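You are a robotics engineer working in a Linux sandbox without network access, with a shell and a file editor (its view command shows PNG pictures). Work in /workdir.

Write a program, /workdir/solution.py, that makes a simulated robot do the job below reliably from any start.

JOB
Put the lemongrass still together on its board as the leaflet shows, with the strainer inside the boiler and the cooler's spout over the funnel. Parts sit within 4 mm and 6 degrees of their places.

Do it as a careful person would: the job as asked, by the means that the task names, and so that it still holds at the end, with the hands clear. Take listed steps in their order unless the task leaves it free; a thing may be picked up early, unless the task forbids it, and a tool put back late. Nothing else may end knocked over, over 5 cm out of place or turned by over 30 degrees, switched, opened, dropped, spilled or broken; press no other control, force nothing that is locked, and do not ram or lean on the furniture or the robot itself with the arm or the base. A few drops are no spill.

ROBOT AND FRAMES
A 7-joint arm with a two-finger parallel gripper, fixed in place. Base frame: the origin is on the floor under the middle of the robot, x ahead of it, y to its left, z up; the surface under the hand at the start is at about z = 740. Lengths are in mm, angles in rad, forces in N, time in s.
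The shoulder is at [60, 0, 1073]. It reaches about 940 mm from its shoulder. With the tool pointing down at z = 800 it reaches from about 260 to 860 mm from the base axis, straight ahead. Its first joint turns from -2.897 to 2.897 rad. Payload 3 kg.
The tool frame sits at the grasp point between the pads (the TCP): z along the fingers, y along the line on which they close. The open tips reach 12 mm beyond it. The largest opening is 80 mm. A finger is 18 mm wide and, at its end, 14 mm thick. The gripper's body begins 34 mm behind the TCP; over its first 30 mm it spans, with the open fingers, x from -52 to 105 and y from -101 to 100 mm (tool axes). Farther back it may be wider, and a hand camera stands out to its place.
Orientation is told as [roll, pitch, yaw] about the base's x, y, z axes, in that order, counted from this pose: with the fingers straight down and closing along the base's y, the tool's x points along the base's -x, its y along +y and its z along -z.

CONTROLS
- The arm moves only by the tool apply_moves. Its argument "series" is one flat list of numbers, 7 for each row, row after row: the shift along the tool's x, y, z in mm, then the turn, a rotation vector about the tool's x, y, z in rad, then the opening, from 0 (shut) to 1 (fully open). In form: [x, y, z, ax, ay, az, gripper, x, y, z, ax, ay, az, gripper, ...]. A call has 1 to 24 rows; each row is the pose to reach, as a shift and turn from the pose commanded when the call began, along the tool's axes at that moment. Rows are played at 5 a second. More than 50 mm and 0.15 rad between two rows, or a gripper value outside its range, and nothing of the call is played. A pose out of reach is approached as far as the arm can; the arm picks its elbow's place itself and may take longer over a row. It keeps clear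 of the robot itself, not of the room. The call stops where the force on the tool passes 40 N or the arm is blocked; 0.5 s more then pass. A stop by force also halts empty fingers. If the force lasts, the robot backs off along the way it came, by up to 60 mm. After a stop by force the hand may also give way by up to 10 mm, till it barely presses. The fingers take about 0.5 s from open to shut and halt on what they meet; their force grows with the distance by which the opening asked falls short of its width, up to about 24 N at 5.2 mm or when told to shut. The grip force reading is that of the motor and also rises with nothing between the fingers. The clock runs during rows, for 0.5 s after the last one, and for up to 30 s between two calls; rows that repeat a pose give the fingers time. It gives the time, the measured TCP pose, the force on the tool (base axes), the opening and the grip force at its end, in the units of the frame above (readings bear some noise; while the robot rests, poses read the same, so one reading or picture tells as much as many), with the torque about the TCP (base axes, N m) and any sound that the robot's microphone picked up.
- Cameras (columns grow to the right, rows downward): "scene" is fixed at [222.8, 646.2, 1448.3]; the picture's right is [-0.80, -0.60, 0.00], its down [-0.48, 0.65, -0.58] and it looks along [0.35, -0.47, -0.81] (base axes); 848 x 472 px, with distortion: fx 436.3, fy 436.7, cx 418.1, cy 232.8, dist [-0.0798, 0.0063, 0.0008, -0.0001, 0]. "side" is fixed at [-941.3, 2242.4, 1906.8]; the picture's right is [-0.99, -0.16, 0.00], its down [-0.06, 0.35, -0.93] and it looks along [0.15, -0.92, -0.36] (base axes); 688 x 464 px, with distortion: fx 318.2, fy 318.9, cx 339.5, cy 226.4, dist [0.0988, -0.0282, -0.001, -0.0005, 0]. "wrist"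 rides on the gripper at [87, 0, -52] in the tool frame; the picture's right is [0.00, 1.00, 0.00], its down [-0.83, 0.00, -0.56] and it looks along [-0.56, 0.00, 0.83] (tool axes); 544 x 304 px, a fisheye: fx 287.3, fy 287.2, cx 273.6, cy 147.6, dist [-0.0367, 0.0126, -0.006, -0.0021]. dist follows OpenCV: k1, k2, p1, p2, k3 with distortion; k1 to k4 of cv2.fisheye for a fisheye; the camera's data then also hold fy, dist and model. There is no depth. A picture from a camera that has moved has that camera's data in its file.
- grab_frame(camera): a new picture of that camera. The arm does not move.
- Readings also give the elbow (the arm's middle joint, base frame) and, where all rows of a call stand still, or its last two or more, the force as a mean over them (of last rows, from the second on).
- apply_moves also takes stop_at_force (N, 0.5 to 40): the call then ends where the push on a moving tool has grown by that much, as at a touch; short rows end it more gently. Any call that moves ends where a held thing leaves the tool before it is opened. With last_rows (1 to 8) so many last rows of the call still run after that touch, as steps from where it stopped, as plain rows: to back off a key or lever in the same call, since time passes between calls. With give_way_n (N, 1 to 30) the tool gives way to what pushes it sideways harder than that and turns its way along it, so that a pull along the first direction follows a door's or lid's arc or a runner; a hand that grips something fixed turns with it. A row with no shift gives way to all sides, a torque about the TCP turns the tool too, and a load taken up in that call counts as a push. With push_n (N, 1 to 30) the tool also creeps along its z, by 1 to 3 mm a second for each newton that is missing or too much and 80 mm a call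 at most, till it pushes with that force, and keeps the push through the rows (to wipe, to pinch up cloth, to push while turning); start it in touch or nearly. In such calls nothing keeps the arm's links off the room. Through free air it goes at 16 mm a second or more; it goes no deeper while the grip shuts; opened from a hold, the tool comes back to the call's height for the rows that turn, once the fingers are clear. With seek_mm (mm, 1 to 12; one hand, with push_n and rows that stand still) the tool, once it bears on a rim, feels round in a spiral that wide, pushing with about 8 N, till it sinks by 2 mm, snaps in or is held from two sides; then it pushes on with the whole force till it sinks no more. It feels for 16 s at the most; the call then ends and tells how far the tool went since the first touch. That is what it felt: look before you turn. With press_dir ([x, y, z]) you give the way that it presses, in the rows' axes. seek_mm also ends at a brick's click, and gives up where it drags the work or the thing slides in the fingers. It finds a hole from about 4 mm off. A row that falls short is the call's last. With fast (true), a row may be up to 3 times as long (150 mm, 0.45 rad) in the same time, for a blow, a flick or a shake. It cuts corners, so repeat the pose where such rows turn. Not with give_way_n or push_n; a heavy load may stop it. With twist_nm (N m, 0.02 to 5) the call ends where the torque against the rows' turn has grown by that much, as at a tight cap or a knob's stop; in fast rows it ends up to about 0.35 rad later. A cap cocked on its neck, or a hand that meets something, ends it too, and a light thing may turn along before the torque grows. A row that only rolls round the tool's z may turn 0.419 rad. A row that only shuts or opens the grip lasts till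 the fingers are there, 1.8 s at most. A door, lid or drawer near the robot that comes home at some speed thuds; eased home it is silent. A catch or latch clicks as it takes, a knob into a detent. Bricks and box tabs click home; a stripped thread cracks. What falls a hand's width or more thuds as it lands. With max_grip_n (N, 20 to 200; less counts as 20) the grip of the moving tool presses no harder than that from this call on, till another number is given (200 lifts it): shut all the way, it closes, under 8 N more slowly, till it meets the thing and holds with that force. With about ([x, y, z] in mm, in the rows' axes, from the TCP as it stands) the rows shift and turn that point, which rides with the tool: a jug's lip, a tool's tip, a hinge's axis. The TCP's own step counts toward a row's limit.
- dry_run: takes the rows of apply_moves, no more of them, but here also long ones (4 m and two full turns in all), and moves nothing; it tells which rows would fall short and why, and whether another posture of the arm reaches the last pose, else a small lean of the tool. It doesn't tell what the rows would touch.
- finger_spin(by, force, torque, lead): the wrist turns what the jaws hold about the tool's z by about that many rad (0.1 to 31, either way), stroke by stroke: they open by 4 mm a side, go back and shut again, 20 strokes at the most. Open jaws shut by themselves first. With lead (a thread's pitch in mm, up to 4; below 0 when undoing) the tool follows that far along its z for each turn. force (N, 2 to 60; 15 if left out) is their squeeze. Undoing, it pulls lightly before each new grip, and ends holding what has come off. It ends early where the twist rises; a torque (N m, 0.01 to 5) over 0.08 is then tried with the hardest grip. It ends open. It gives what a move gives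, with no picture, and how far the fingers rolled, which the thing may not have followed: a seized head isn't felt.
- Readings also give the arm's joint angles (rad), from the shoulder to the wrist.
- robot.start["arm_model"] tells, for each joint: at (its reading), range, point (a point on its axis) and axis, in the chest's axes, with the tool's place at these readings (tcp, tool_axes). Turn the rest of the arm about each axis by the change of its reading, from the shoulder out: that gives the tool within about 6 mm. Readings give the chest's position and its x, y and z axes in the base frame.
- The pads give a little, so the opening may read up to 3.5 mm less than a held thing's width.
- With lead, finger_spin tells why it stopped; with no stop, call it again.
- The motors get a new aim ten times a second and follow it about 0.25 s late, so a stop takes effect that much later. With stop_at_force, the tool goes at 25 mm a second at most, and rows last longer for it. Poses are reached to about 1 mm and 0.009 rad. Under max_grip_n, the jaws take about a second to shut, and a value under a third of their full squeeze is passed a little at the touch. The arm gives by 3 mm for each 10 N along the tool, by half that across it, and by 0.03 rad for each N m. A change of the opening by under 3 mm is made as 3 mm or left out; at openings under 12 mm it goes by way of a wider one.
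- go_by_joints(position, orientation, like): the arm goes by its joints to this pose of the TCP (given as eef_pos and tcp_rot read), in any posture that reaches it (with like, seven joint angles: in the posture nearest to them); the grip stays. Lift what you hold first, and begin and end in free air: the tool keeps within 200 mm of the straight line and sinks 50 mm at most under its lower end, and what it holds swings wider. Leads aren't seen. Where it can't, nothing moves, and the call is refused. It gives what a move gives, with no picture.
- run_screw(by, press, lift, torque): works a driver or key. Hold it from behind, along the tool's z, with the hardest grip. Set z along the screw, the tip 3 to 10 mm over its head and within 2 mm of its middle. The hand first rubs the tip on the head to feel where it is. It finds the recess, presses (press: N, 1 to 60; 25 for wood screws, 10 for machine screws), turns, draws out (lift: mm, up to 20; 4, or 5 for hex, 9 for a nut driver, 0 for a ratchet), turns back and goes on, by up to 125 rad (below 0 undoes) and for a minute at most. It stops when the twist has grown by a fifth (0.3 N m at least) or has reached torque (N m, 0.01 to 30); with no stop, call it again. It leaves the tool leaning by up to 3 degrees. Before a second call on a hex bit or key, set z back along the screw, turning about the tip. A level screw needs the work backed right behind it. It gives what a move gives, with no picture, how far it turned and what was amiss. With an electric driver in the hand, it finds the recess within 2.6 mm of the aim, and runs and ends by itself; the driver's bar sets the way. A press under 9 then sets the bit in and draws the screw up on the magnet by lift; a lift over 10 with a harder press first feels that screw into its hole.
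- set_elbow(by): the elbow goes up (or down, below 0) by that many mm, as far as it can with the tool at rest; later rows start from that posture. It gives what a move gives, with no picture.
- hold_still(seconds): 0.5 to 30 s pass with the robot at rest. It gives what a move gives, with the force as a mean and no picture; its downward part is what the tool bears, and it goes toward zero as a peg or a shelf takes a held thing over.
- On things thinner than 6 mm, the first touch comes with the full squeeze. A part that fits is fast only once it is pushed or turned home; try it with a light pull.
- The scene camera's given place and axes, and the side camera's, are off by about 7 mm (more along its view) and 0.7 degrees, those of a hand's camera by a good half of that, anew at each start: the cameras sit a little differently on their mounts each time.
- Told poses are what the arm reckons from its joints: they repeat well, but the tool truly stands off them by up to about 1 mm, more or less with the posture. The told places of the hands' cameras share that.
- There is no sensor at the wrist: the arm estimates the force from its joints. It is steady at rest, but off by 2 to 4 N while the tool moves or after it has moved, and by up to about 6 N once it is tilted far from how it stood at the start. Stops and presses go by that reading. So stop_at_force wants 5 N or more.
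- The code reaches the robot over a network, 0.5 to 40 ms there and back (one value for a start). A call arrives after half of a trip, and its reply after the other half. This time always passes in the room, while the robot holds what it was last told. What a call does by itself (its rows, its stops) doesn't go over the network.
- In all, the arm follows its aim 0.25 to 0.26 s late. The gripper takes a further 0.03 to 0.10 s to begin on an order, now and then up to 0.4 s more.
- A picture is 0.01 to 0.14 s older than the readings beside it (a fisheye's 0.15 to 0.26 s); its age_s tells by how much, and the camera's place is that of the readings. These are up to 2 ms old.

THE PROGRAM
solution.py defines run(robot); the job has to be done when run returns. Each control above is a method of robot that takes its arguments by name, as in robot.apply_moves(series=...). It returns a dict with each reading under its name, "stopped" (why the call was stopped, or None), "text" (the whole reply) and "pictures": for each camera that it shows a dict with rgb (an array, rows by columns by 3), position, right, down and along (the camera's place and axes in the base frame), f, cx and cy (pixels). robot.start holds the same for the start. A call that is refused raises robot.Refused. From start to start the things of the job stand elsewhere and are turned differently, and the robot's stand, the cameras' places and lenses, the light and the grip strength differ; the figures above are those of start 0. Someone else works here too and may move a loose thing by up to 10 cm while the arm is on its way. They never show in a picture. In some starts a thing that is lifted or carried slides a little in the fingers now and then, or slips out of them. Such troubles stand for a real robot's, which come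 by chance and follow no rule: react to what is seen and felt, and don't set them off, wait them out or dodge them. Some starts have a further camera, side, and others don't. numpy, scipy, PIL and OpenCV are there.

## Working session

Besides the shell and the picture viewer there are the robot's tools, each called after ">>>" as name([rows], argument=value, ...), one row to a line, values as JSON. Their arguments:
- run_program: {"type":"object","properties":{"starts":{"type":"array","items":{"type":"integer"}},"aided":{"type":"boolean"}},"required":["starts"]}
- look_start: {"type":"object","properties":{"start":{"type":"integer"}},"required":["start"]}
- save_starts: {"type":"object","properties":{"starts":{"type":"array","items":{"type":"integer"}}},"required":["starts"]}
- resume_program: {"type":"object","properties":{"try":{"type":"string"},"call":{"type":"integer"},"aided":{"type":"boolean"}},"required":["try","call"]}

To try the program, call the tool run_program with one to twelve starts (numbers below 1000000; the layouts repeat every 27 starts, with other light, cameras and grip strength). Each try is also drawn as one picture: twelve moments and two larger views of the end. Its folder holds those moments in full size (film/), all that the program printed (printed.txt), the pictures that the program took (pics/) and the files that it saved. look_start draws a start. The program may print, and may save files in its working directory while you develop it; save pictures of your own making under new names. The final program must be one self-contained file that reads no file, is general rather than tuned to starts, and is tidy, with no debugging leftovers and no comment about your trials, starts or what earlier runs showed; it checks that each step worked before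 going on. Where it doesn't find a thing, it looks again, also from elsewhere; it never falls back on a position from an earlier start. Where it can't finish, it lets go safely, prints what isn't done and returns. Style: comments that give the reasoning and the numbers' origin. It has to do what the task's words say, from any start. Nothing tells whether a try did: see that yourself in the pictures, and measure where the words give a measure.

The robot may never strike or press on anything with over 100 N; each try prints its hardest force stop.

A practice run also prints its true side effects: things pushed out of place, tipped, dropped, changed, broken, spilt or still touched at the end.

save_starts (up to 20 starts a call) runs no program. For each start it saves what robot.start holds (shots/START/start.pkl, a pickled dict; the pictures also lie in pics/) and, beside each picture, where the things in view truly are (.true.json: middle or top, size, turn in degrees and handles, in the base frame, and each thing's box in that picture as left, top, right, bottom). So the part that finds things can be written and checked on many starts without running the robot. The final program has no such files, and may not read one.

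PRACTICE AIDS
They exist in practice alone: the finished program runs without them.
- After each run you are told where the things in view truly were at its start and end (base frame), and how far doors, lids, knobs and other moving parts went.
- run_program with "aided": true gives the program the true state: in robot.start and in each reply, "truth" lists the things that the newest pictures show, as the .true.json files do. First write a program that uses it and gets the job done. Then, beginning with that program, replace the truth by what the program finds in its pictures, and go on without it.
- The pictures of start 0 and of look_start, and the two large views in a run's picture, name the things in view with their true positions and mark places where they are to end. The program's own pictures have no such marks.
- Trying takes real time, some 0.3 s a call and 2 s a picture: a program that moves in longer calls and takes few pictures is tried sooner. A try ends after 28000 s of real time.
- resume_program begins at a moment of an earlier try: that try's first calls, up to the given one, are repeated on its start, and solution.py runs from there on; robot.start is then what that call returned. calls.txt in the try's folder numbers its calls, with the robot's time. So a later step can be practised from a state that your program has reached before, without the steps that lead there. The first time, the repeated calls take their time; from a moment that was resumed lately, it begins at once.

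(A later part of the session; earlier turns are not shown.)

```bash
cd /workdir && cat src/40_vision.py
```

```text
# ----------------------------------------------------------------------------
# Pictures of the wrist camera, and fitting shapes to their edges.
# ----------------------------------------------------------------------------

def sample(image, pixels):
    """The image's values at any array of (column, row) places."""
    flat = pixels.reshape(-1, 2).astype(np.float32)
    padded = np.resize(flat, (-(-len(flat) // 512) or 1, 512, 2)) if len(flat) else np.zeros((1, 1, 2), np.float32)
    values = cv2.remap(image, padded, None, cv2.INTER_LINEAR)
    return values.reshape(-1, *image.shape[2:])[:len(flat)].reshape(*pixels.shape[:-1], *image.shape[2:])


class View:
    """One picture.  `mount` is shared by all views: how the camera truly sits."""

    def __init__(self, picture, tool, opening, mount, load=()):
        self.rgb = picture["rgb"].astype(np.float32)
        left, _, right = np.linalg.svd(np.array([picture[k] for k in ("right", "down", "along")]).T)
        self.told = pose(picture["position"], left @ right)
        self.focal = np.array([picture["f"], picture["fy"]])
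        self.centre = np.array([picture["cx"], picture["cy"]])
        self.bend = np.append(np.array(picture["dist"])[::-1], 1.0)
        self.tool, self.mount, self.load = tool, mount, list(load)
        self.free = self.unobstructed(opening)

    @property
    def camera(self):
        return self.told @ self.mount

    def lens(self, local):
        """Pixels of points in the camera's frame (OpenCV's fisheye model)."""
        across = np.hypot(local[..., 0], local[..., 1]) + 1e-9
        angle = np.arctan2(across, local[..., 2])
        reach = angle * np.polyval(self.bend, np.minimum(angle, 1.2) ** 2)
        return local[..., :2] * (reach / across)[..., None] * self.focal + self.centre

    def project(self, points):
        return self.lens(carry(inverse(self.camera), points))

    def unobstructed(self, opening):
        """1 where the picture shows the room, 0 on the fingers and the dark corners."""
        rows, columns = self.rgb.shape[:2]
        free = np.zeros((rows, columns), np.uint8)
        cv2.circle(free, tuple(int(c) for c in self.centre), int(self.focal[0] * 1.0), 1, -1)
        for side in (-1, 1):
            for near, far in zip(FINGER, FINGER[1:]):
                corners = [(x * half, side * (opening / 2 + y), z)
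                           for z, half, *ys in (near, far) for x in (-1, 1) for y in ys]
                hull = cv2.convexHull(self.project(carry(self.tool, corners)).astype(np.int32))
                cv2.fillConvexPoly(free, hull, 0)
        return cv2.erode(free, np.ones((7, 7), np.uint8), borderValue=0).astype(np.float32)

    def grain(self):
        """Per pixel, the doubled direction of the edge there, of length up to 1."""
        smooth = cv2.GaussianBlur(self.rgb, (0, 0), 0.7)
        dx, dy = (cv2.Sobel(smooth, cv2.CV_32F, k, 1 - k) / 8 for k in (1, 0))
        xx, yy, xy = (dx * dx).sum(-1), (dy * dy).sum(-1), (dx * dy).sum(-1)
        return np.dstack([xx - yy, 2 * xy]) * (self.free / (xx + yy + 8.0 ** 2))[..., None]

    def tints(self):
        """Per pixel: blue against red, green against both, and brightness, all as logarithms."""
        red, green, blue = np.log(cv2.GaussianBlur(self.rgb, (0, 0), 0.8) + 8).transpose(2, 0, 1)
        return np.dstack([blue - red, green - (red + blue) / 2, (red + green + blue) / 3])

    def outline(self, shape, place, others=(), pitch=3.0):
        """The shape's visible edge points (own frame), their pixels and normals."""
        eye = carry(inverse(place), self.camera[:3, 3])
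        spacing = pitch * np.linalg.norm(eye - shape.middle) / self.focal[0]
        points, directions = shape.edges(eye, spacing)
        world = carry(place, points)
        pixels = self.project(world)
        tangent = self.project(carry(place, points + directions)) - pixels
        keep = (sample(self.free, pixels) > 0.99) & (np.linalg.norm(tangent, axis=1) > 0.3 * pitch / spacing)
        for other, where in [*others, *self.load]:
            if other is shape:
                continue
            back = inverse(where)
            keep[keep] = ~other.hides(carry(back, world[keep]), carry(back, self.camera[:3, 3]), slack=-0.7)
        return points[keep], pixels[keep], unit(tangent[keep][:, ::-1] * [1, -1])

    def agreement(self, pixels, normals):
        """Near 1 where the picture has an edge with that normal, 0 on average elsewhere."""
        doubled = np.stack([normals[..., 0] ** 2 - normals[..., 1] ** 2, 2 * normals[..., 0] * normals[..., 1]], -1)
        return (sample(self.grain, pixels) * doubled).sum(-1)

    def edge_near(self, pixels, normals, reach):
        """How far along each normal the likeliest edge lies, and how clear it is (0 to 1)."""
        steps = np.arange(-reach - 1.0, reach + 1.01, 0.25)
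        across = pixels[:, None] + steps[:, None] * normals[:, None]
        along = normals[:, None, ::-1] * [1, -1]
        colours = sum(sample(self.rgb, across + k * along) for k in (-1, 0, 1)) / 3
        slope = np.linalg.norm(colours[:, 6:] - colours[:, :-6], axis=-1) / 1.5
        before, here, after, steps = slope[:, :-2], slope[:, 1:-1], slope[:, 2:], steps[4:-4]
        merit = np.where((here >= before) & (here > after), np.sqrt(here), 0) * np.exp(-(steps / reach) ** 2)
        best = np.arange(len(pixels)), merit.argmax(1)
        before, here, after = before[best], here[best], after[best]
        fine = 0.125 * (after - before) / np.maximum(2 * here - before - after, 1e-6)
        return steps[best[1]] + np.clip(fine, -0.2, 0.2), np.clip((here - 5) / 15, 0, 1) * (merit[best] > 0)


def nudged(matrix, change, pivot):
    """A pose shifted by change[:3] and turned by change[3:] about a pivot, in the base frame."""
    spin = turn(change[3:])
    return pose(pivot + spin @ (matrix[:3, 3] - pivot) + change[:3], spin @ matrix[:3, :3])


def edge_equations(view, shape, place, others, reach, pivot, axes=np.eye(3)):
    """Weighted rows of a least-squares step: by the thing's pose, by the camera's mount, and the gaps."""
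    points, pixels, normals = view.outline(shape, place, others)
    gap, clear = view.edge_near(pixels, normals, reach)
    world = carry(place, points)
    local = carry(inverse(view.camera), world)
    by_local = np.stack([((view.lens(local + 0.1 * axis) - pixels) * normals).sum(1) / 0.1 for axis in np.eye(3)], 1)
    by_world = by_local @ view.camera[:3, :3].T
    by_pose = np.hstack([by_world @ axes, np.cross(world - pivot, by_world) @ axes])
    by_mount = -np.hstack([by_local, np.cross(local, by_local)])
    # Neighbouring points err alike, so a long outline counts for less than its points' number.
    weight = np.sqrt(clear / (1 + (gap / (0.3 * reach)) ** 2) / (0.4 ** 2 + 0.08 ** 2 * len(gap)))
    hits = clear * (np.abs(gap) < 0.8)
    return by_pose * weight[:, None], by_mount * weight[:, None], gap * weight, hits


def fit(shape, guess, views, freedom, others=(), axes=np.eye(3), reaches=(3, 2, 1.5, 1.5)):
    """Draw a pose to the edges in some views.

    freedom: how far the guess may be off, along and about the three axes.
    Returns the pose and the share of the outline that lies on edges.
    """
    place, total = guess, np.zeros(6)
    prior = np.diag(1 / np.maximum(freedom, 1e-6))
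    for reach in reaches:
        pivot = carry(place, shape.middle)
        rows, _, gaps, hits = (np.concatenate(part) for part in zip(
            *(edge_equations(view, shape, place, others, reach, pivot, axes) for view in views)))
        change = np.linalg.lstsq(np.vstack([rows, prior]), np.append(gaps, -prior @ total), rcond=None)[0]
        total += change
        place = nudged(place, np.append(axes @ change[:3], axes @ change[3:]), pivot)
    return place, hits.sum() / (len(hits) + 10)


def slide(shape, guess, views, span, step, others=(), axes=np.eye(3)[:2]):
    """The shift of a pose, within a span along some axes, that fits the edges best, and its score."""
    line = np.arange(-span, span + 0.01, step)
    shifts = np.stack(np.meshgrid(*[line] * len(axes)), -1).reshape(-1, len(axes))
    score, count = np.zeros(len(shifts)), 0
    for view in views:
        points, _, normals = view.outline(shape, guess, others, pitch=4.0)
        score += view.agreement(view.project(carry(guess, points) + (shifts @ axes)[:, None]), normals).sum(1)
        count += len(points)
    best = score.argmax()
    return shifted(guess, shifts[best] @ axes), score[best] / (count + 10)


def calibrate(sightings, mount):
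    """Find the camera's true seat from things seen in several views; changes mount in place.

    sightings: lists [shape, pose, views, others, freedom]; the poses are improved too.
    """
    total = np.zeros((len(sightings) + 1, 6))
    freedom = np.array([s[4] for s in sightings] + [[4, 4, 4, 0.01, 0.01, 0.01]])  # the maker's tolerance
    prior = np.diag(1 / np.maximum(freedom.ravel(), 1e-6))
    for reach in (5, 4, 3, 2, 1.5, 1.5):
        rows, gaps = [prior], [-prior @ total.ravel()]
        for k, (shape, place, views, others, _) in enumerate(sightings):
            for view in views:
                by_pose, by_mount, gap, _ = edge_equations(view, shape, place, others, reach, place[:3, 3])
                row = np.zeros((len(gap), total.size))
                row[:, 6 * k:6 * k + 6], row[:, -6:] = by_pose, by_mount
                rows.append(row)
                gaps.append(gap)
        change = np.linalg.lstsq(np.vstack(rows), np.concatenate(gaps), rcond=None)[0].reshape(-1, 6)
        total += change
        for sighting, step in zip(sightings, change):
            sighting[1] = nudged(sighting[1], step, sighting[1][:3, 3])
        mount[:] = mount @ pose(change[-1, :3], turn(change[-1, 3:]))
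```

```bash
cd /workdir && cat src/45_find.py
```

```text
# ----------------------------------------------------------------------------
# Finding things: patches that are not background propose places, edges confirm them.
# ----------------------------------------------------------------------------

# Middle and spread of the backgrounds' tints, counted from the table's, which takes out the light's colour.
BLUE = (0.0, 0.0, -0.05), (0.06, 0.03, 0.3)
WOOD = (-0.86, -0.03, -0.14), (0.16, 0.025, 0.16)
WOODEN = ("board", "block")
CELL = 5.0


def table_tints(views):
    """The table is the bluest large surface in view."""
    tints = np.vstack([view.tints[view.free > 0][::7] for view in views])
    return np.median(tints[tints[:, 0] > np.percentile(tints[:, 0], 92) - 0.12], axis=0)


def likeness(view, surface, blue):
    """Per pixel, 1 within two spreads of a surface's tints, fading to 0 at three."""
    middle, spread = np.float32(surface)
    return np.clip(3 - np.linalg.norm((view.tints - blue - middle) / spread, axis=-1), 0, 1)


def covered(view, at):
    """1 where the picture shows one of these things."""
    mask = np.zeros(view.free.shape, np.uint8)
    for name, place in at.items():
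        cv2.fillConvexPoly(mask, cv2.convexHull(view.project(carry(place, SHAPES[name].skin)).astype(np.int32)), 1)
    return cv2.dilate(mask, np.ones((5, 5), np.uint8)).astype(np.float32)


@functools.cache
def filling(name):
    """Points spread through a thing."""
    shape = SHAPES[name]
    points = np.random.default_rng(0).uniform(shape.skin.min(0), shape.skin.max(0), (60000, 3))
    return points[shape.distance(points) < 0]


def overlap(name, place, at):
    """The share of a thing that a pose would put well inside other things."""
    points = carry(place, filling(name)[:200])
    return sum(np.mean(SHAPES[other].distance(carry(inverse(at[other]), points)) < -2) for other in at)


def resting(name, places, level):
    """Poses raised or lowered until the thing touches a level."""
    lowest = (places[..., 2, :3] @ SHAPES[name].skin.T).min(-1) + places[..., 2, 3]
    return shifted(places, np.multiply.outer(level - lowest, UP))


def stances(name, tumbled):
    """For each way in which a thing may rest on the table or on wood, its poses as it is turned round."""
    if not tumbled:
        return [pose(axes=about(2, np.radians(np.arange(0, 360, 360 if is_round(name) else 6))))]
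    # The cooler may lie on any side, the pipe on two; the pipe is thin, so it is turned in finer steps.
    tilts = np.radians(np.arange(15, 181, 15) if is_round(name) else [75, 90, 105])
    rolls = np.radians({"cooler": np.arange(0, 360, 45), "pipe": [90, 270]}.get(name, [0]))
    turns = about(2, np.radians(np.arange(0, 360, 6 if name == "pipe" else 15)))
    found = stances(name, False)
    for tilt, roll in itertools.product(tilts, rolls):
        axes = turns @ about(1, tilt) @ about(2, roll)
        found.append(resting(name, pose(-axes @ SHAPES[name].middle, axes), 0.0))
    return found + [shifted(turned, 18 * UP) for turned in found]


def relief(name, stance, layers, half):
    """Cells (x, y, layer) of a thing's upper surface, and cells as high in a band round it."""
    cells = np.rint(carry(stance, filling(name)) / CELL - [0, 0, 0.5]).astype(int) + [half, half, 0]
    top = np.full((2 * half + 1, 2 * half + 1), -1, np.float32)
    np.maximum.at(top, tuple(cells[:, :2].T), cells[:, 2].clip(0))
    band = np.where(cv2.dilate(top, np.ones((3, 3))) < 0, cv2.dilate(top, np.ones((7, 7))), -1)
    for heights in (top, band):
        places = np.argwhere((heights >= 0) & (heights < layers))
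        places = np.random.default_rng(0).permutation(places)[:100]
        yield np.column_stack([places, heights[tuple(places.T)].astype(int)])


class Space:
    """Cells of the room over a rectangle of the table, and where they fall in some views."""

    def __init__(self, views, blue, frame, half, height):
        self.frame, self.views = frame, views
        lines = [np.arange(0, height + 1, CELL)] + [np.arange(-h, h + 1, CELL) for h in half]
        self.cells = carry(frame, np.stack(np.meshgrid(*lines, indexing="ij"), -1)[..., [1, 2, 0]])
        self.seen = []
        for view in views:
            pixels = view.project(self.cells.reshape(-1, 3)).astype(np.float32)
            inside = np.flatnonzero(sample(view.free, pixels) > 0.99)
            self.seen.append((inside, pixels[inside], likeness(view, BLUE, blue), likeness(view, WOOD, blue)))

    def bare(self, at):
        """For each cell, the share of the views in which it shows the table or the known things' wood."""
        sums = np.zeros((self.cells[..., 0].size, 2), np.float32)
        for view, (inside, pixels, table, wood) in zip(self.views, self.seen):
            counts = 1 - covered(view, {name: at[name] for name in at if name not in WOODEN})
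            bare = np.maximum(table, wood * covered(view, {name: at[name] for name in at if name in WOODEN}))
            sums[inside] += sample(np.dstack([bare * counts, counts]), pixels)
        return ((sums[:, 0] + 0.3) / (sums[:, 1] + 0.5)).reshape(self.cells.shape[:3])

    def propose(self, name, tumbled, at):
        """Poses for a thing, the likeliest first: where its top hides the background and its surroundings don't."""
        half = int(np.linalg.norm(SHAPES[name].skin, axis=1).max() / CELL) + 12
        filled = 1 - np.pad(self.bare(at), ((0, 0), (half, half), (half, half)), mode="edge")
        rows, columns = self.cells.shape[1:3]
        found = []
        for turns in stances(name, tumbled):
            score = np.zeros((len(turns), rows, columns), np.float32)
            for k, stance in enumerate(turns):
                for cells, weight in zip(relief(name, stance, len(filled), half), (1.0, -0.8)):
                    score[k] += weight / len(cells) * sum(filled[z, x:x + rows, y:y + columns] for x, y, z in cells)
            peaks = (score == ndimage.maximum_filter(score, 5, mode=("wrap", "nearest", "nearest"))) & (score > 0.1)
            found += [(score[k, x, y], (0, x, y), turns[k]) for k, x, y in np.argwhere(peaks)]
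        for _, cell, stance in sorted(found, key=lambda entry: -entry[0]):
            place = pose(self.cells[cell], self.frame[:3, :3]) @ stance
            if overlap(name, place, at) < 0.25:
                yield place


def find_table(views, blue):
    """The table top's frame (x along it, y away from the robot) and half its length and depth."""
    space = Space(views, blue, upright(400, 0, TABLE), (1000, 1300), 0)
    labels, _ = ndimage.label(ndimage.binary_opening(space.bare({})[0] > 0.62, iterations=2))
    top = space.cells[0, labels == np.bincount(labels[labels > 0]).argmax(), :2]
    middle, size, angle = cv2.minAreaRect(top.astype(np.float32))
    yaw = np.radians(angle) + np.pi / 2 * (size[1] > size[0])
    yaw += np.pi * (np.dot(middle, [-np.sin(yaw), np.cos(yaw)]) < 0)
    return upright(*middle, TABLE, yaw), np.array([max(size), min(size)]) / 2


def clearest(views, name, place, count=4):
    """The views that show most of a thing from nearest."""
    points = carry(place, SHAPES[name].skin[::10])
    merit = np.array([np.mean(sample(view.free, view.project(points)) > 0.99)
                      / np.linalg.norm(points.mean(0) - view.camera[:3, 3]) for view in views])
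    return [views[k] for k in np.argsort(-merit)[:count] if merit[k] > 0]


def confirm(name, guess, views, at, tumbled):
    """Fit a rough pose to the edges; returns the score and the pose."""
    shape, others = SHAPES[name], [(SHAPES[other], at[other]) for other in at]
    views = clearest(views, name, guess)
    if not views:
        return 0.0, guess
    span = 24 if name == "leaflet" else 12
    place, _ = slide(shape, guess, views, span, span / 8, others)
    tipping = 0.15 * tumbled
    freedom = [4, 4, 4 * (name in PARTS), tipping, tipping, 0.15 * (tumbled or not is_round(name))]
    place, score = fit(shape, place, views, freedom, others, reaches=(6, 4, 3, 2, 1.5))
    return score * (overlap(name, place, at) < 0.15), place


def settled(name, place):
    """A fitted pose without the small errors that the table and a flat foot rule out."""
    if lean(place) < 0.06:
        place = upright(*place[:3, 3], heading(place))
    down = resting(name, place, TABLE)
    return down if name in PARTS and place[2, 3] - down[2, 3] < 2.5 else place


def find(name, space, at, tumbled=False, guesses=()):
    """The score and pose of the best fit of a thing among the proposed places and some guesses."""
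    proposed = itertools.islice(space.propose(name, tumbled, at), 40 if tumbled else 8)
    fits = [confirm(name, guess, space.views, at, tumbled) for guess in [*guesses, *proposed]]
    return max(fits, key=lambda entry: entry[0], default=(0.0, None))
```

```bash
cd /workdir && cat src/50_arm.py src/60_plan.py
```

```text
# ----------------------------------------------------------------------------
# The arm: where it reaches, what room it needs, and moving it.
# ----------------------------------------------------------------------------

# From robot.start["arm_model"]: the links' lengths, and the wrist's place behind and beside the TCP.
SHOULDER = np.array([60.0, 0.0, 1073.0])
UPPER_ARM, FOREARM, WRIST_BACK, WRIST_ASIDE = 326.6, 392.8, 207.0, 88.0
FOREARM_KINK = 0.21                   # between the forearm's own axis and the line from elbow to wrist
HANGING = np.diag([-1.0, 1.0, -1.0])  # the tool's axes at zero roll, pitch and yaw
CAMERA_AT, CAMERA_ALONG = np.array([87.0, 0, -52]), unit(np.array([-0.56, 0, 0.83]))  # in the tool's frame

Posture = collections.namedtuple("Posture", "elbow wrist left roll spare")


def tool_axes(roll, pitch, yaw):
    return about(2, yaw) @ about(1, pitch) @ about(0, roll) @ HANGING


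def tool_angles(tool):
    return Rotation.from_matrix(tool[:3, :3] @ HANGING).as_euler("xyz")


def posture(tools):
    """Roughly how the arm stands for a stack of tool poses; spare is below 0 where it should not go."""
    along = tools[:, :3, 2]
    flange = tools[:, :3, 3] - SHOULDER - WRIST_BACK * along
    aside = unit(flange - dot(flange, along)[:, None] * along)
    wrist = flange - WRIST_ASIDE * aside
    span, way = np.linalg.norm(wrist, axis=1), unit(wrist)
    # The arm's plane settles between the upright one and the one that holds the tool's axis.
    left = unit(np.cross(aside, along) + unit(np.cross(UP, way)))
    corner = np.arccos(np.clip((span ** 2 + FOREARM ** 2 - UPPER_ARM ** 2) / (2 * span * FOREARM), -1, 1))
    elbow = wrist + FOREARM * (np.sin(corner)[:, None] * np.cross(way, left) - np.cos(corner)[:, None] * way)
    bend = np.arctan2(dot(way, aside), dot(way, along)) - corner - FOREARM_KINK
    roll = wrap(np.arctan2(dot(aside, tools[:, :3, 1]), -dot(aside, tools[:, :3, 0])) + np.pi / 4) - np.pi / 4
    # The true limits are a span of 212 to 719 mm, a bend from -0.58 and a roll of -3.65 to 2.08.
    spare = np.min([(712 - span) / 80, (span - 235) / 120, bend, roll + 3.45, 1.88 - roll], axis=0)
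    return Posture(SHOULDER + elbow, SHOULDER + wrist, left, roll, spare)


def straight(start, end, count=40):
    share = np.linspace(0, 1, count)[:, None]
    spin = Rotation.from_matrix(end[:3, :3] @ start[:3, :3].T).as_rotvec()
    return pose(start[:3, 3] + share * (end - start)[:3, 3], turn(share * spin) @ start[:3, :3])


def swung(start, end, count=60):
    """A way round the shoulder on which the last joint turns evenly, so that it stays in range."""
    ends = []
    for tool, last_joint in zip((start, end), posture(np.array([start, end])).roll):
        x, y, z = tool[:3, 3] - WRIST_BACK * tool[:3, 2] - SHOULDER
        roll, pitch, yaw = tool_angles(tool)
        guess = np.arctan2(y, x) - last_joint
        ends.append([np.arctan2(y, x), np.hypot(x, y), z, roll, pitch, guess + wrap(yaw - guess)])
    bearing, radius, height, *angles = np.linspace(*ends, count).T
    axes = tool_axes(*angles)
    flange = SHOULDER + np.stack([radius * np.cos(bearing), radius * np.sin(bearing), height], 1)
    return pose(flange + WRIST_BACK * axes[:, :, 2], axes)


def outward(bearing, radius, height, pitch=0.0):
    """A tool pose that faces away from the shoulder."""
    return pose((SHOULDER[0] + radius * np.cos(bearing), radius * np.sin(bearing), height), tool_axes(0, pitch, bearing))


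def balls(low, high, radius):
    """Balls (x, y, z, radius) that fill a box."""
    lines = [np.linspace(a + radius, b - radius, int(np.ceil((b - a - 2 * radius) / (1.3 * radius))) + 1)
             if b - a > 2 * radius else [(a + b) / 2] for a, b in zip(low, high)]
    return np.stack(np.meshgrid(*lines, [radius]), -1).reshape(-1, 4)


# The hand in the tool's frame, measured from pictures of it.
HAND_BALLS = np.vstack([
    balls((-22, -102, -52), (22, 102, -34), 9),     # the body's face
    balls((-28, -102, -85), (28, 102, -50), 17),
    balls((-32, -104, -125), (32, 104, -70), 27),
    balls((-56, -18, -86), (-28, 18, -45), 10),     # the box on its back
    balls((78, -18, -88), (115, 18, -49), 10),      # the camera
    balls((30, -14, -104), (90, 14, -68), 14),      # and its stalk
    balls((-70, -70, -160), (70, 70, -112), 24),    # the flange
    balls((-50, -50, -300), (50, 50, -130), 50)])


def finger_balls(opening):
    sections = np.vstack([np.linspace(a, b, count, endpoint=False)
                          for a, b, count in zip(FINGER, FINGER[1:], (4, 1, 2))] + [FINGER[-1]])
    return np.array([(x * half, side * (opening / 2 + y), z, 0) for z, half, inner, outer in sections
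                     for x in (-1, 0, 1) for y in np.linspace(inner, outer, 4 if z > 10 else 2) for side in (-1, 1)])


def gaps(centres, radii, things):
    """For each row of balls, the least distance to things (shape, pose), as far as it is under 40 mm."""
    least = np.full(centres.shape[:-1], 40.0)
    radii = np.broadcast_to(radii, least.shape)
    middles = centres.mean(-2)
    spread = (np.linalg.norm(centres - middles[..., None, :], axis=-1) + radii).max(-1, initial=0)
    for shape, place in things:
        middle = carry(place, shape.middle)
        near = np.zeros(least.shape, bool)
        rows = np.linalg.norm(middles - middle, axis=-1) < spread + shape.radius + 40
        near[rows] = ((centres[rows] - middle) ** 2).sum(-1) < (shape.radius + radii[rows] + 40) ** 2
        if near.any():
            least[near] = np.minimum(least[near], shape.distance(carry(inverse(place), centres[near])) - radii[near])
    return least.min(-1)


def riding_gaps(tools, riders, things):
    """Gaps of balls that ride with each of a stack of poses."""
    return gaps(riders[:, :3] @ tools[:, :3, :3].transpose(0, 2, 1) + tools[:, None, :3, 3], riders[:, 3], things)


def arm_gaps(tools, things):
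    """Gaps of the hand's body, the wrist and the forearm, whose flank runs along its left."""
    arm = posture(tools)
    forearm = np.linspace(arm.elbow, arm.wrist, 8, axis=1)
    flank = forearm[:, 4:] + 70 * arm.left[:, None]
    return np.minimum(riding_gaps(tools, HAND_BALLS, things), gaps(np.hstack([forearm, flank]), 62.0, things))


class Arm:
    """Plays paths of tool poses, and keeps the newest readings."""

    def __init__(self, robot):
        self.robot, self.opening = robot, 80.0
        self.read(robot.start)

    def read(self, reply):
        self.tool = pose(reply["eef_pos"], tool_axes(*reply["tcp_rot"]))
        self.width, self.joints = reply["width"], np.array(reply["joint angles"])
        self.force, self.stopped = np.array(reply["contact_force"]), reply["stopped"]

    def play(self, tools, **options):
        """One call.  Its rows count from the measured pose, which also makes up for a steady sag."""
        steps = inverse(self.tool) @ tools
        rows = np.column_stack([steps[:, :3, 3], Rotation.from_matrix(steps[:, :3, :3]).as_rotvec(),
                                np.full(len(steps), self.opening / 80)])
        self.read(self.robot.apply_moves(series=rows.ravel().tolist(), **options))
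        off, turned = apart(self.tool, tools[-1])
        return not self.stopped and off < 4 and turned < 0.04

    def follow(self, path, stride=28.0, **options):
        """Go along a path, easing in and out so that nothing held is jerked; True if it got there."""
        lengths, angles = apart(path[1:], path[:-1])
        progress = np.append(0, np.cumsum(np.maximum(lengths / stride, angles / 0.08) + 1e-6))
        calls = int(progress[-1] // 21) + 1
        share = np.linspace(0, 1, int(progress[-1] / calls) + 3)[1:]
        eased = np.append(share * share * (3 - 2 * share), 1.0)  # the last row twice, to settle
        for call in range(calls):
            marks = np.minimum((call + eased) / calls * progress[-1], progress[-1])
            places = np.stack([np.interp(marks, progress, line) for line in path[:, :3, 3].T], 1)
            axes = Slerp(progress, Rotation.from_matrix(path[:, :3, :3]))(marks).as_matrix()
            if not self.play(pose(places, axes), **options):
                return False
        return True

    def slide_to(self, tool, **options):
        return self.follow(straight(self.tool, tool), **options)

    def creep_to(self, tool, stride, force):
        """Go slowly and stop at a touch; True if there was none."""
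        while True:
            rows = int(apart(self.tool, tool)[0] / stride) + 1
            if not self.play(straight(self.tool, tool, rows + 1)[1:25], stop_at_force=force):
                return False
            if rows <= 24:
                return True

    def set_fingers(self, opening):
        self.opening = float(np.clip(opening, 0, 80))
        self.play(np.array([self.tool] * 3))

    def wound_up(self):
        """With the upper arm near upright, joints 1 and 3 turn against each other until one runs out."""
        return abs(self.joints[2]) > 0.5

    def unwind(self):
        """Bring joint 3 back to its middle; the hand has to be in free air."""
        x, y, _ = self.tool[:3, 3] - WRIST_BACK * self.tool[:3, 2] - SHOULDER
        like = np.array([np.arctan2(y, x), self.joints[1], 0, self.joints[3], 0, *self.joints[5:]])
        self.read(self.robot.go_by_joints(position=self.tool[:3, 3].tolist(),
                                          orientation=tool_angles(self.tool).tolist(), like=like.tolist()))

# ----------------------------------------------------------------------------
# Choosing grips and ways.  Costs are plain numbers: about 3 is easy, 10 barely does.
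# ----------------------------------------------------------------------------

SPINS = pose(axes=about(2, np.radians(np.arange(0, 360, 15))))
STANDOFF = 80.0  # from this far back the camera looks straight at what the fingers will take
LIFT = 25.0      # draws a stem out of the drilled block with room to spare
ROOM = 20.0      # kept round the hand and its load on their way
# Where on the pads (tool x, z) the middle of a hold may lie: the deeper, the farther a part can slide.
PAD_SPOTS = [(0, -2), (0, 1), (0, 4), (0, 6), (0, 8), (-4, 2), (4, 2), (-4, 8), (4, 8)]

# cost: of taking and of leaving.  place: the part's pose.  tool: the tool's pose in the part's frame.
Grip = collections.namedtuple("Grip", "cost place tool width opening")
NO_GRIP = Grip(np.inf, None, None, 0, 0)


def backed(tools, distance):
    return tools @ pose((0, 0, -distance))


def spun(name, place):
    """A pose and those that are the same to a round part, one of them with its y axis level."""
    if not is_round(name):
        return place[None]
    bearing = np.arctan2(place[1, 2], place[0, 2]) if lean(place) > 0.01 else heading(place)
    return pose(place[:3, 3], about(2, bearing) @ about(1, lean(place))) @ SPINS


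@functools.cache
def grips(name, spare):
    """For each hold, the tool's poses (in the part's frame) in which only the pads touch, and their costs."""
    found, part = [], [(SHAPES[name], np.eye(4))]
    leans = pose(axes=tool_axes(0, np.radians(np.arange(-140, 141, 10)), 0))
    spots = np.insert(np.array(PAD_SPOTS, float), 1, 0, axis=1)
    for frame, width, worse in PARTS[name].holds:
        tools = frame @ SPINS[:1 if is_round(name) else None, None, None] @ leans[:, None] @ pose(-spots)
        cost = np.broadcast_to(worse + (spots[:, 2] + 2 + abs(spots[:, 0])) / 5, tools.shape[:3])
        tools, cost, opening = tools.reshape(-1, 4, 4), cost.ravel(), min(width + 2 * spare, 80)
        hand = np.vstack([finger_balls(opening), HAND_BALLS])
        for riders, back in (finger_balls(width + 6), 0), (hand, 0), (hand, 13), (hand, 30):
            clear = riding_gaps(backed(tools, back), riders, part) > 1.4
            tools, cost = tools[clear], cost[clear]
        found.append((tools, cost, width, opening))
    return found


def stretch(tools, rise):
    """The cost of tool poses for the arm alone: infinite out of reach, and growing with the tool's lean."""
    flat = tools.reshape(-1, 4, 4)
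    slant = np.pi - lean(flat)
    cost, fair = np.full(len(flat), np.inf), slant < 1.45
    spare = np.min([posture(station).spare for station in
                    (flat[fair], backed(flat[fair], STANDOFF), shifted(flat[fair], UP * rise))], axis=0)
    cost[fair] = np.where(spare < 0, np.inf, 2 * np.exp(-abs(spare) / 0.15) + 2 * slant[fair])
    return cost.reshape(tools.shape[:-2])


def strain(places, grip, opening, rise, things):
    """The cost of taking or leaving a part at poses; infinite where it won't do.

    The hand comes and goes along its own axis when empty, and straight up or down by `rise` when loaded.
    """
    tools = places @ grip
    cost, fingers = stretch(tools, rise), finger_balls(opening)
    tight = np.zeros(cost.shape)
    for station in (tools, backed(tools, STANDOFF / 3), backed(tools, STANDOFF), shifted(tools, UP * rise)):
        alive = np.isfinite(cost + tight)
        body, tips = arm_gaps(station[alive], things), riding_gaps(station[alive], fingers, things)
        tight[alive] = np.maximum(tight[alive], np.where((body < 3) | (tips < 1), np.inf,
                                                         6 * np.exp(-abs(body) / 10) + 3 * np.exp(-abs(tips) / 4)))
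    alive = np.isfinite(cost + tight)
    eyes = (tools @ pose(CAMERA_AT))[alive][:, :3, 3]
    feet = np.broadcast_to(places, tools.shape)[alive][:, :3, 3]
    sight = gaps(np.linspace(eyes, feet, 20, axis=1)[:, :-2] + UP * rise, 0.0, things)
    tight[alive] += np.clip(1 - sight / 15, 0, 1.5) * 4  # the camera has to see where the part's foot goes
    return cost + tight


def best_grip(name, place, goals, things, spare=9.0):
    """The grip that suits best both for taking a part and for leaving it at one of some goals.

    spare: between each open finger and the part; 9 mm is more than a first look is ever off.
    """
    places, rise, best = spun(name, place), PARTS[name].rise, NO_GRIP
    for tools, own, width, opening in grips(name, spare):
        bound = own + stretch(places @ tools[:, None], LIFT).min(1)
        fair = np.isfinite(bound)
        bound[fair] += stretch(goals @ tools[fair, None], rise).min(1)
        order = np.argsort(bound)
        for batch in np.array_split(order, len(order) * (len(places) + len(goals)) // 200 + 1):
            batch = batch[bound[batch] < best.cost - 0.3]  # the easiest first, till none can beat the best
            if not len(batch):
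                continue
            taking = strain(places, tools[batch, None], opening, LIFT, things)
            cost = own[batch] + taking.min(1)
            fair = cost < best.cost
            cost[fair] += strain(goals, tools[batch[fair], None], opening, rise, things).min(1)
            k = cost.argmin()
            if cost[k] < best.cost:
                best = Grip(cost[k], places[taking[k].argmin()], tools[batch[k]], width, opening)
    return best


def route(start, end, riders, things, risk=None):
    """Legs of a way between two poses that keeps the arm and what rides with it clear; or None.

    With a load, `risk` tells what dropping it would cost along a path, and the way stays as low as it can.
    """
    def room(path):
        return np.minimum(arm_gaps(path, things), riding_gaps(path, riders, things))

    def effort(path):
        lengths, angles = apart(path[1:], path[:-1])
        return (np.maximum(lengths, 250 * angles) * (risk(path[1:]) if risk else 1)).sum()

    def harmless(leg):  # out of a tight spot, or into one, it gets no tighter
        clear = room(leg)
        return clear.min() > min(clear[0], ROOM) - 4 and posture(leg).spare.min() > -0.05

    def over(ground):
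        """The lowest path with room above a line of poses, climbing by 2 in 1 at the most."""
        along = np.append(0, np.cumsum(np.linalg.norm(np.diff(ground[:, :2, 3], axis=0), axis=1) + 1))
        path = ground.copy()
        for _ in range(40):
            path[:, 2, 3] = (path[:, 2, 3] - 2 * abs(along - along[:, None])).max(1)
            lack = ROOM - room(path)
            if lack.max() <= 0:
                return path if posture(path).spare.min() > -0.05 else None
            path[lack > 0, 2, 3] += np.minimum(lack[lack > 0] + 4, 40)
        return None

    for pulls in (0, 0), (70, 0), (0, 70), (70, 70), (160, 160):  # towards the robot, from under what overhangs
        first, last = (shifted(tool, pull * unit((SHOULDER - tool[:3, 3]) * [1, 1, 0]) + pull * UP / 2)
                       for tool, pull in zip((start, end), pulls))
        distance, angle = apart(first, last)
        middle = swung(first, last, int(distance / 15 + angle / 0.12) + 4)
        if risk:
            middle[1:-1, 2, 3] = TABLE + ROOM - (middle[1:-1, 2, :3] @ riders[:, :3].T).min(1)
        side = np.outer(np.sin(np.linspace(0, np.pi, len(middle))), unit(np.cross(UP, (last - first)[:3, 3])))
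        ways = []
        for bulge in (0, 60, -60, 130, -130, 210, -210):
            path = over(shifted(middle, bulge * side)) if abs(bulge) <= distance and (risk or not ways) else None
            if path is not None:
                out, back = straight(start, path[0], 15), straight(end, path[-1], 15)
                if harmless(out) and harmless(back):
                    ways.append([out, path, back[::-1]])
        if ways:
            legs = min(ways, key=lambda legs: effort(np.vstack(legs)))
            return [leg for leg in legs if max(apart(leg, leg[0])[0].max(), 50 * apart(leg[0], leg[-1])[1]) > 0.5]
    return None
```

```bash
cd /workdir && cat src/70_scene.py
```

```text
# ----------------------------------------------------------------------------
# What is where: looking, and moving about among things.
# ----------------------------------------------------------------------------

# Shares of an outline that lie on edges.  A thing in its place gives 0.45 to 0.85, another thing about 0.25.
SEEN, SURE = 0.3, 0.42
TALLEST = 120.0  # nothing but the leaflet and the still stands higher above the table
# The large things first, so that a small shape is not fitted into one of them.
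SEARCH_ORDER = ("board", "leaflet", "block", "boiler", "dome", "stand", "cooler", "strainer", "lamp", "bottle",
                "funnel", "thermometer", "pipe")


class Trouble(Exception):
    """A step did not work as planned."""


class Scene:
    def __init__(self, robot):
        self.robot, self.arm = robot, Arm(robot)
        self.mount = np.eye(4)
        self.at = {}       # poses of the things that are found and not in the hand
        self.lost = {}     # where those were last that have to be sought
        self.held = self.in_hand = self.grip = None
        self.blue = self.table = self.half = None

    def things(self, *without):
        return [(SHAPES[name], place) for name, place in self.at.items() if name not in without]

    def bounds(self):
        """The table's top, raised over all that is not found yet, and the wall behind it."""
        unknown = len(self.at) + bool(self.held) < len(SHAPES)
        found = [(Beyond, pose((0, 0, TABLE + TALLEST * unknown)))]
        if self.table is not None:
            found.append((Beyond, self.table @ pose((0, self.half[1], 0), about(0, np.pi / 2))))
        return found

    def obstacles(self, *without):
        return self.things(*without) + self.bounds()

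    def inland(self, points):
        """How far points are from the table's edge."""
        return (self.half - abs(carry(inverse(self.table), points)[..., :2])).min(-1)

    def look(self):
        picture = self.robot.grab_frame(camera="wrist")["pictures"]["wrist"]
        load = [(SHAPES[self.held], self.arm.tool @ self.in_hand)] if self.held else []
        return View(picture, self.arm.tool, self.arm.width, self.mount, load)

    def riders(self):
        """The fingers and what they hold, as balls in the tool's frame."""
        if not self.held:
            return finger_balls(max(self.arm.opening, self.arm.width))
        skin = carry(self.in_hand, SHAPES[self.held].skin[::3])
        return np.vstack([finger_balls(self.arm.width), np.column_stack([skin, np.zeros(len(skin))])])

    def risk(self, path):
        """What a fall of the held part would cost: more from high up, and far more near the table's edge."""
        middles = (path @ self.in_hand @ pose(SHAPES[self.held].middle))[:, :3, 3]
        return (middles[:, 2] - TABLE) / 30 + 20 * np.exp(-self.inland(middles).clip(-40) / 40)

    def way_to(self, tool):
        legs = route(self.arm.tool, tool, self.riders(), self.obstacles(), self.risk if self.held else None)
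        if legs is None:
            raise Trouble("there is no clear way for the arm")
        return legs

    def follow(self, legs, **options):
        for leg in legs:
            if not self.arm.follow(leg, stride=20 if self.held else 28, **options):
                raise Trouble(f"the arm stopped short ({self.arm.stopped or 'out of reach'})")

    def stand_back(self):
        """Go to free air, above even the leaflet."""
        x, y, _ = self.arm.tool[:3, 3] - SHOULDER
        self.follow(self.way_to(outward(np.arctan2(y, x), 400, TABLE + 380)))

    def travel(self, tool):
        if self.arm.wound_up() and not self.held:
            self.stand_back()
            self.arm.unwind()
        self.follow(self.way_to(tool))

    def viewpoints(self, target, distance, subject):
        """Tool poses with room, from which the camera looks at a point unhindered."""
        pitch, yaw = (a.ravel() for a in np.meshgrid(np.radians([0, 15, -15, 30]), np.radians(np.arange(0, 360, 20))))
        axes = tool_axes(0 * pitch, pitch, yaw)
        tools = pose(target - axes @ (distance * CAMERA_ALONG + CAMERA_AT), axes)
        things, eyes = self.obstacles(), (tools @ pose(CAMERA_AT))[:, :3, 3]
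        sight = gaps(np.linspace(target + 30 * unit(eyes - target), eyes, 30, axis=1), 0.0, self.things(*subject))
        room = np.minimum(arm_gaps(tools, things), riding_gaps(tools, self.riders(), things))
        return tools[(posture(tools).spare > 0.1) & (room > ROOM + 5) & (sight > 3)]

    def look_around(self, target, distance, count, subject=()):
        """Pictures of a point from places as far apart as can be."""
        self.arm.opening = 80.0  # open fingers are farthest out of the picture
        for farther in (1, 1.25, 1.6, 2):
            tools = self.viewpoints(target, distance * farther, subject)
            if len(tools) >= 3 * count:
                break
        if not len(tools):
            raise Trouble("there is no place to look from")
        chosen = [np.argmin(apart(tools, self.arm.tool)[1])]
        while len(chosen) < min(count, len(tools)):
            chosen.append(np.argmax(np.min([np.minimum(apart(tools, tools[k])[1], 1.6) for k in chosen], axis=0)
                                    - 0.05 * apart(tools, tools[chosen[0]])[1]))
        views = []
        for tool in sorted(tools[chosen], key=lambda tool: -posture(tool[None]).roll[0]):
            self.travel(tool)
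            views.append(self.look())
        return views

    def sweep(self, bearings, radius, height, pitch):
        """Pictures from high up along an arc round the shoulder."""
        self.arm.opening, views = 80.0, []
        for bearing in bearings:
            self.travel(outward(bearing, radius, height, pitch))
            views.append(self.look())
        return views

    def overview(self, turn):
        """Pictures of the whole table, from other places at each turn."""
        corners = carry(self.table, np.array([[1, -0.4, 0], [-1, -0.4, 0]]) * np.append(self.half, 0)) - SHOULDER
        bearings = np.linspace(*np.arctan2(corners[:, 1], corners[:, 0]), 5 + turn % 2)
        return self.sweep(bearings, (640, 500, 570)[turn % 3], TABLE + 350, (0.3, 0.2, 0.0)[turn % 3])

    def search_table(self, views, names, tumbled=False):
        space = Space(views, self.blue, self.table, self.half, TALLEST)
        for name in names:
            if name not in self.at:
                score, place = find(name, space, self.at, tumbled and name in PARTS)
                if score > (SURE if name in PARTS else SEEN):
                    self.at[name] = settled(name, place)

    def calibrate(self, views):
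        names = [name for name in self.at if name != "leaflet"]
        sightings = [[SHAPES[name], self.at[name], views, self.things(name), [5, 5, 0.3, 0, 0, 0.05 * (not is_round(name))]]
                     for name in names]
        calibrate(sightings, self.mount)
        self.at.update((name, sighting[1]) for name, sighting in zip(names, sightings))

    def survey(self):
        """Find the table, then the board, which also shows how the camera sits, then all else."""
        self.arm.slide_to(pose((*self.arm.tool[:2, 3], TABLE + 390), self.arm.tool[:3, :3]))
        views = self.sweep(np.radians(np.arange(85, -66, -30)), 370, TABLE + 390, 0.2)
        self.blue = table_tints(views)
        self.table, self.half = find_table(views, self.blue)
        calibrated = False
        for turn in range(3):
            views += self.overview(turn)
            self.table, self.half = find_table(views, self.blue)
            self.search_table(views, ("board", "leaflet"))
            if "board" not in self.at or "leaflet" not in self.at:
                continue
            if not calibrated:
                views += self.look_around(carry(self.at["board"], (0, 0, 40)), 290, 4, ["board"])
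                self.calibrate(views)
                self.calibrate(views)
                calibrated = True
            self.search_table(views, SEARCH_ORDER, tumbled=turn == 2)
            if len(self.at) < len(SHAPES) and "block" in self.at:  # small parts hardly stand out against its wood
                views += self.look_around(carry(self.at["block"], (0, 0, 20)), 280, 3, ["block"])
                self.search_table(views, SEARCH_ORDER)
            if len(self.at) == len(SHAPES):
                return self.calibrate(views)
        raise Trouble("not found: " + ", ".join(name for name in SHAPES if name not in self.at))

    def locate(self, name, views, span=8.0):
        """Update where a thing rests; False if it is not near where it was."""
        shape, others = SHAPES[name], self.things(name)
        place, _ = slide(shape, self.at[name], views, span, span / 8, others)
        turning = 0 if is_round(name) and lean(place) < 0.01 else 0.05
        place, score = fit(shape, place, views, [3, 3, 0, 0, 0, turning], others)
        self.score = score
        if score > SEEN:
            self.at[name] = place
        return score > SEEN

    def study(self, name):
        """Look at a part from several sides and fit all of its pose, also which way round it is."""
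        shape, at = SHAPES[name], {other: place for other, place in self.at.items() if other != name}
        views = self.look_around(carry(self.at[name], shape.middle), 210, 4, [name])
        turns = SPINS[:1] if is_round(name) else SPINS[::12 if name == "pipe" else 1]
        score, place = max((confirm(name, guess, views, at, True) for guess in self.at[name] @ turns),
                           key=lambda entry: entry[0])
        self.score = score
        if score < SEEN:
            self.lose(name)
            raise Trouble(f"the {name} is not where it was")
        self.at[name] = settled(name, place)
        return views

    def lose(self, name):
        self.lost[name] = self.at.pop(name)

    def seek(self, name, guesses=()):
        """Find a thing again that was moved or has fallen: near where it was, then all over the table."""
        spot = carry(self.lost[name], SHAPES[name].middle) * [1, 1, 0] + TABLE * UP
        views = self.look_around(spot + 30 * UP, 320, 4, list(self.at))
        for other in [other for other in self.at if other in PARTS and other not in self.done]:
            if np.linalg.norm(self.at[other][:3, 3] - spot) < 150 and not self.locate(other, views):
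                self.lose(other)  # what falls may have knocked it
        half = np.full(2, 140 + SHAPES[name].radius)
        space = Space(views, self.blue, pose(spot, self.table[:3, :3]), half, TALLEST)
        for turn in range(3):
            score, place = find(name, space, self.at, name in PARTS, guesses)
            self.score = score
            if score > (SURE, SURE, SEEN)[turn]:
                self.at[name] = settled(name, place)
                return self.lost.pop(name)
            if turn < 2:
                views += self.overview(turn + 1)
                space = Space(views, self.blue, self.table, self.half, TALLEST)
        raise Trouble(f"the {name} is nowhere to be seen")

    def check_hand(self, view):
        """Update how the held part sits: it can slide down between the pads, or swing about them."""
        shape, others, tool = SHAPES[self.held], self.things(), view.tool
        down = unit(tool[2, 1] * tool[:3, 1] - UP)
        axes = np.column_stack([down, tool[:3, 1], np.cross(down, tool[:3, 1])])
        found = []
        for swing in np.radians([0, 8, -8, 16, -16, 25, -25, 35, -35, 45, -45, 55, -55, 65, -65]):
            guess = tool @ pose(axes=about(1, swing)) @ self.in_hand
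            guess, _ = slide(shape, shifted(guess, 6 * down), [view], 8, 0.5, others, axes.T[:1])
            place, score = fit(shape, guess, [view], [2, 0.3, 0.6, 0.01, 0.03, 0.01], others, axes)
            found.append((score - 0.08 * (swing != 0), place))
            if found[0][0] > SURE:
                break
        score, place = max(found, key=lambda entry: entry[0])
        self.score = score
        if score > SEEN:
            self.in_hand = inverse(tool) @ place
            view.load = [(shape, place)]
        return score > SEEN
```

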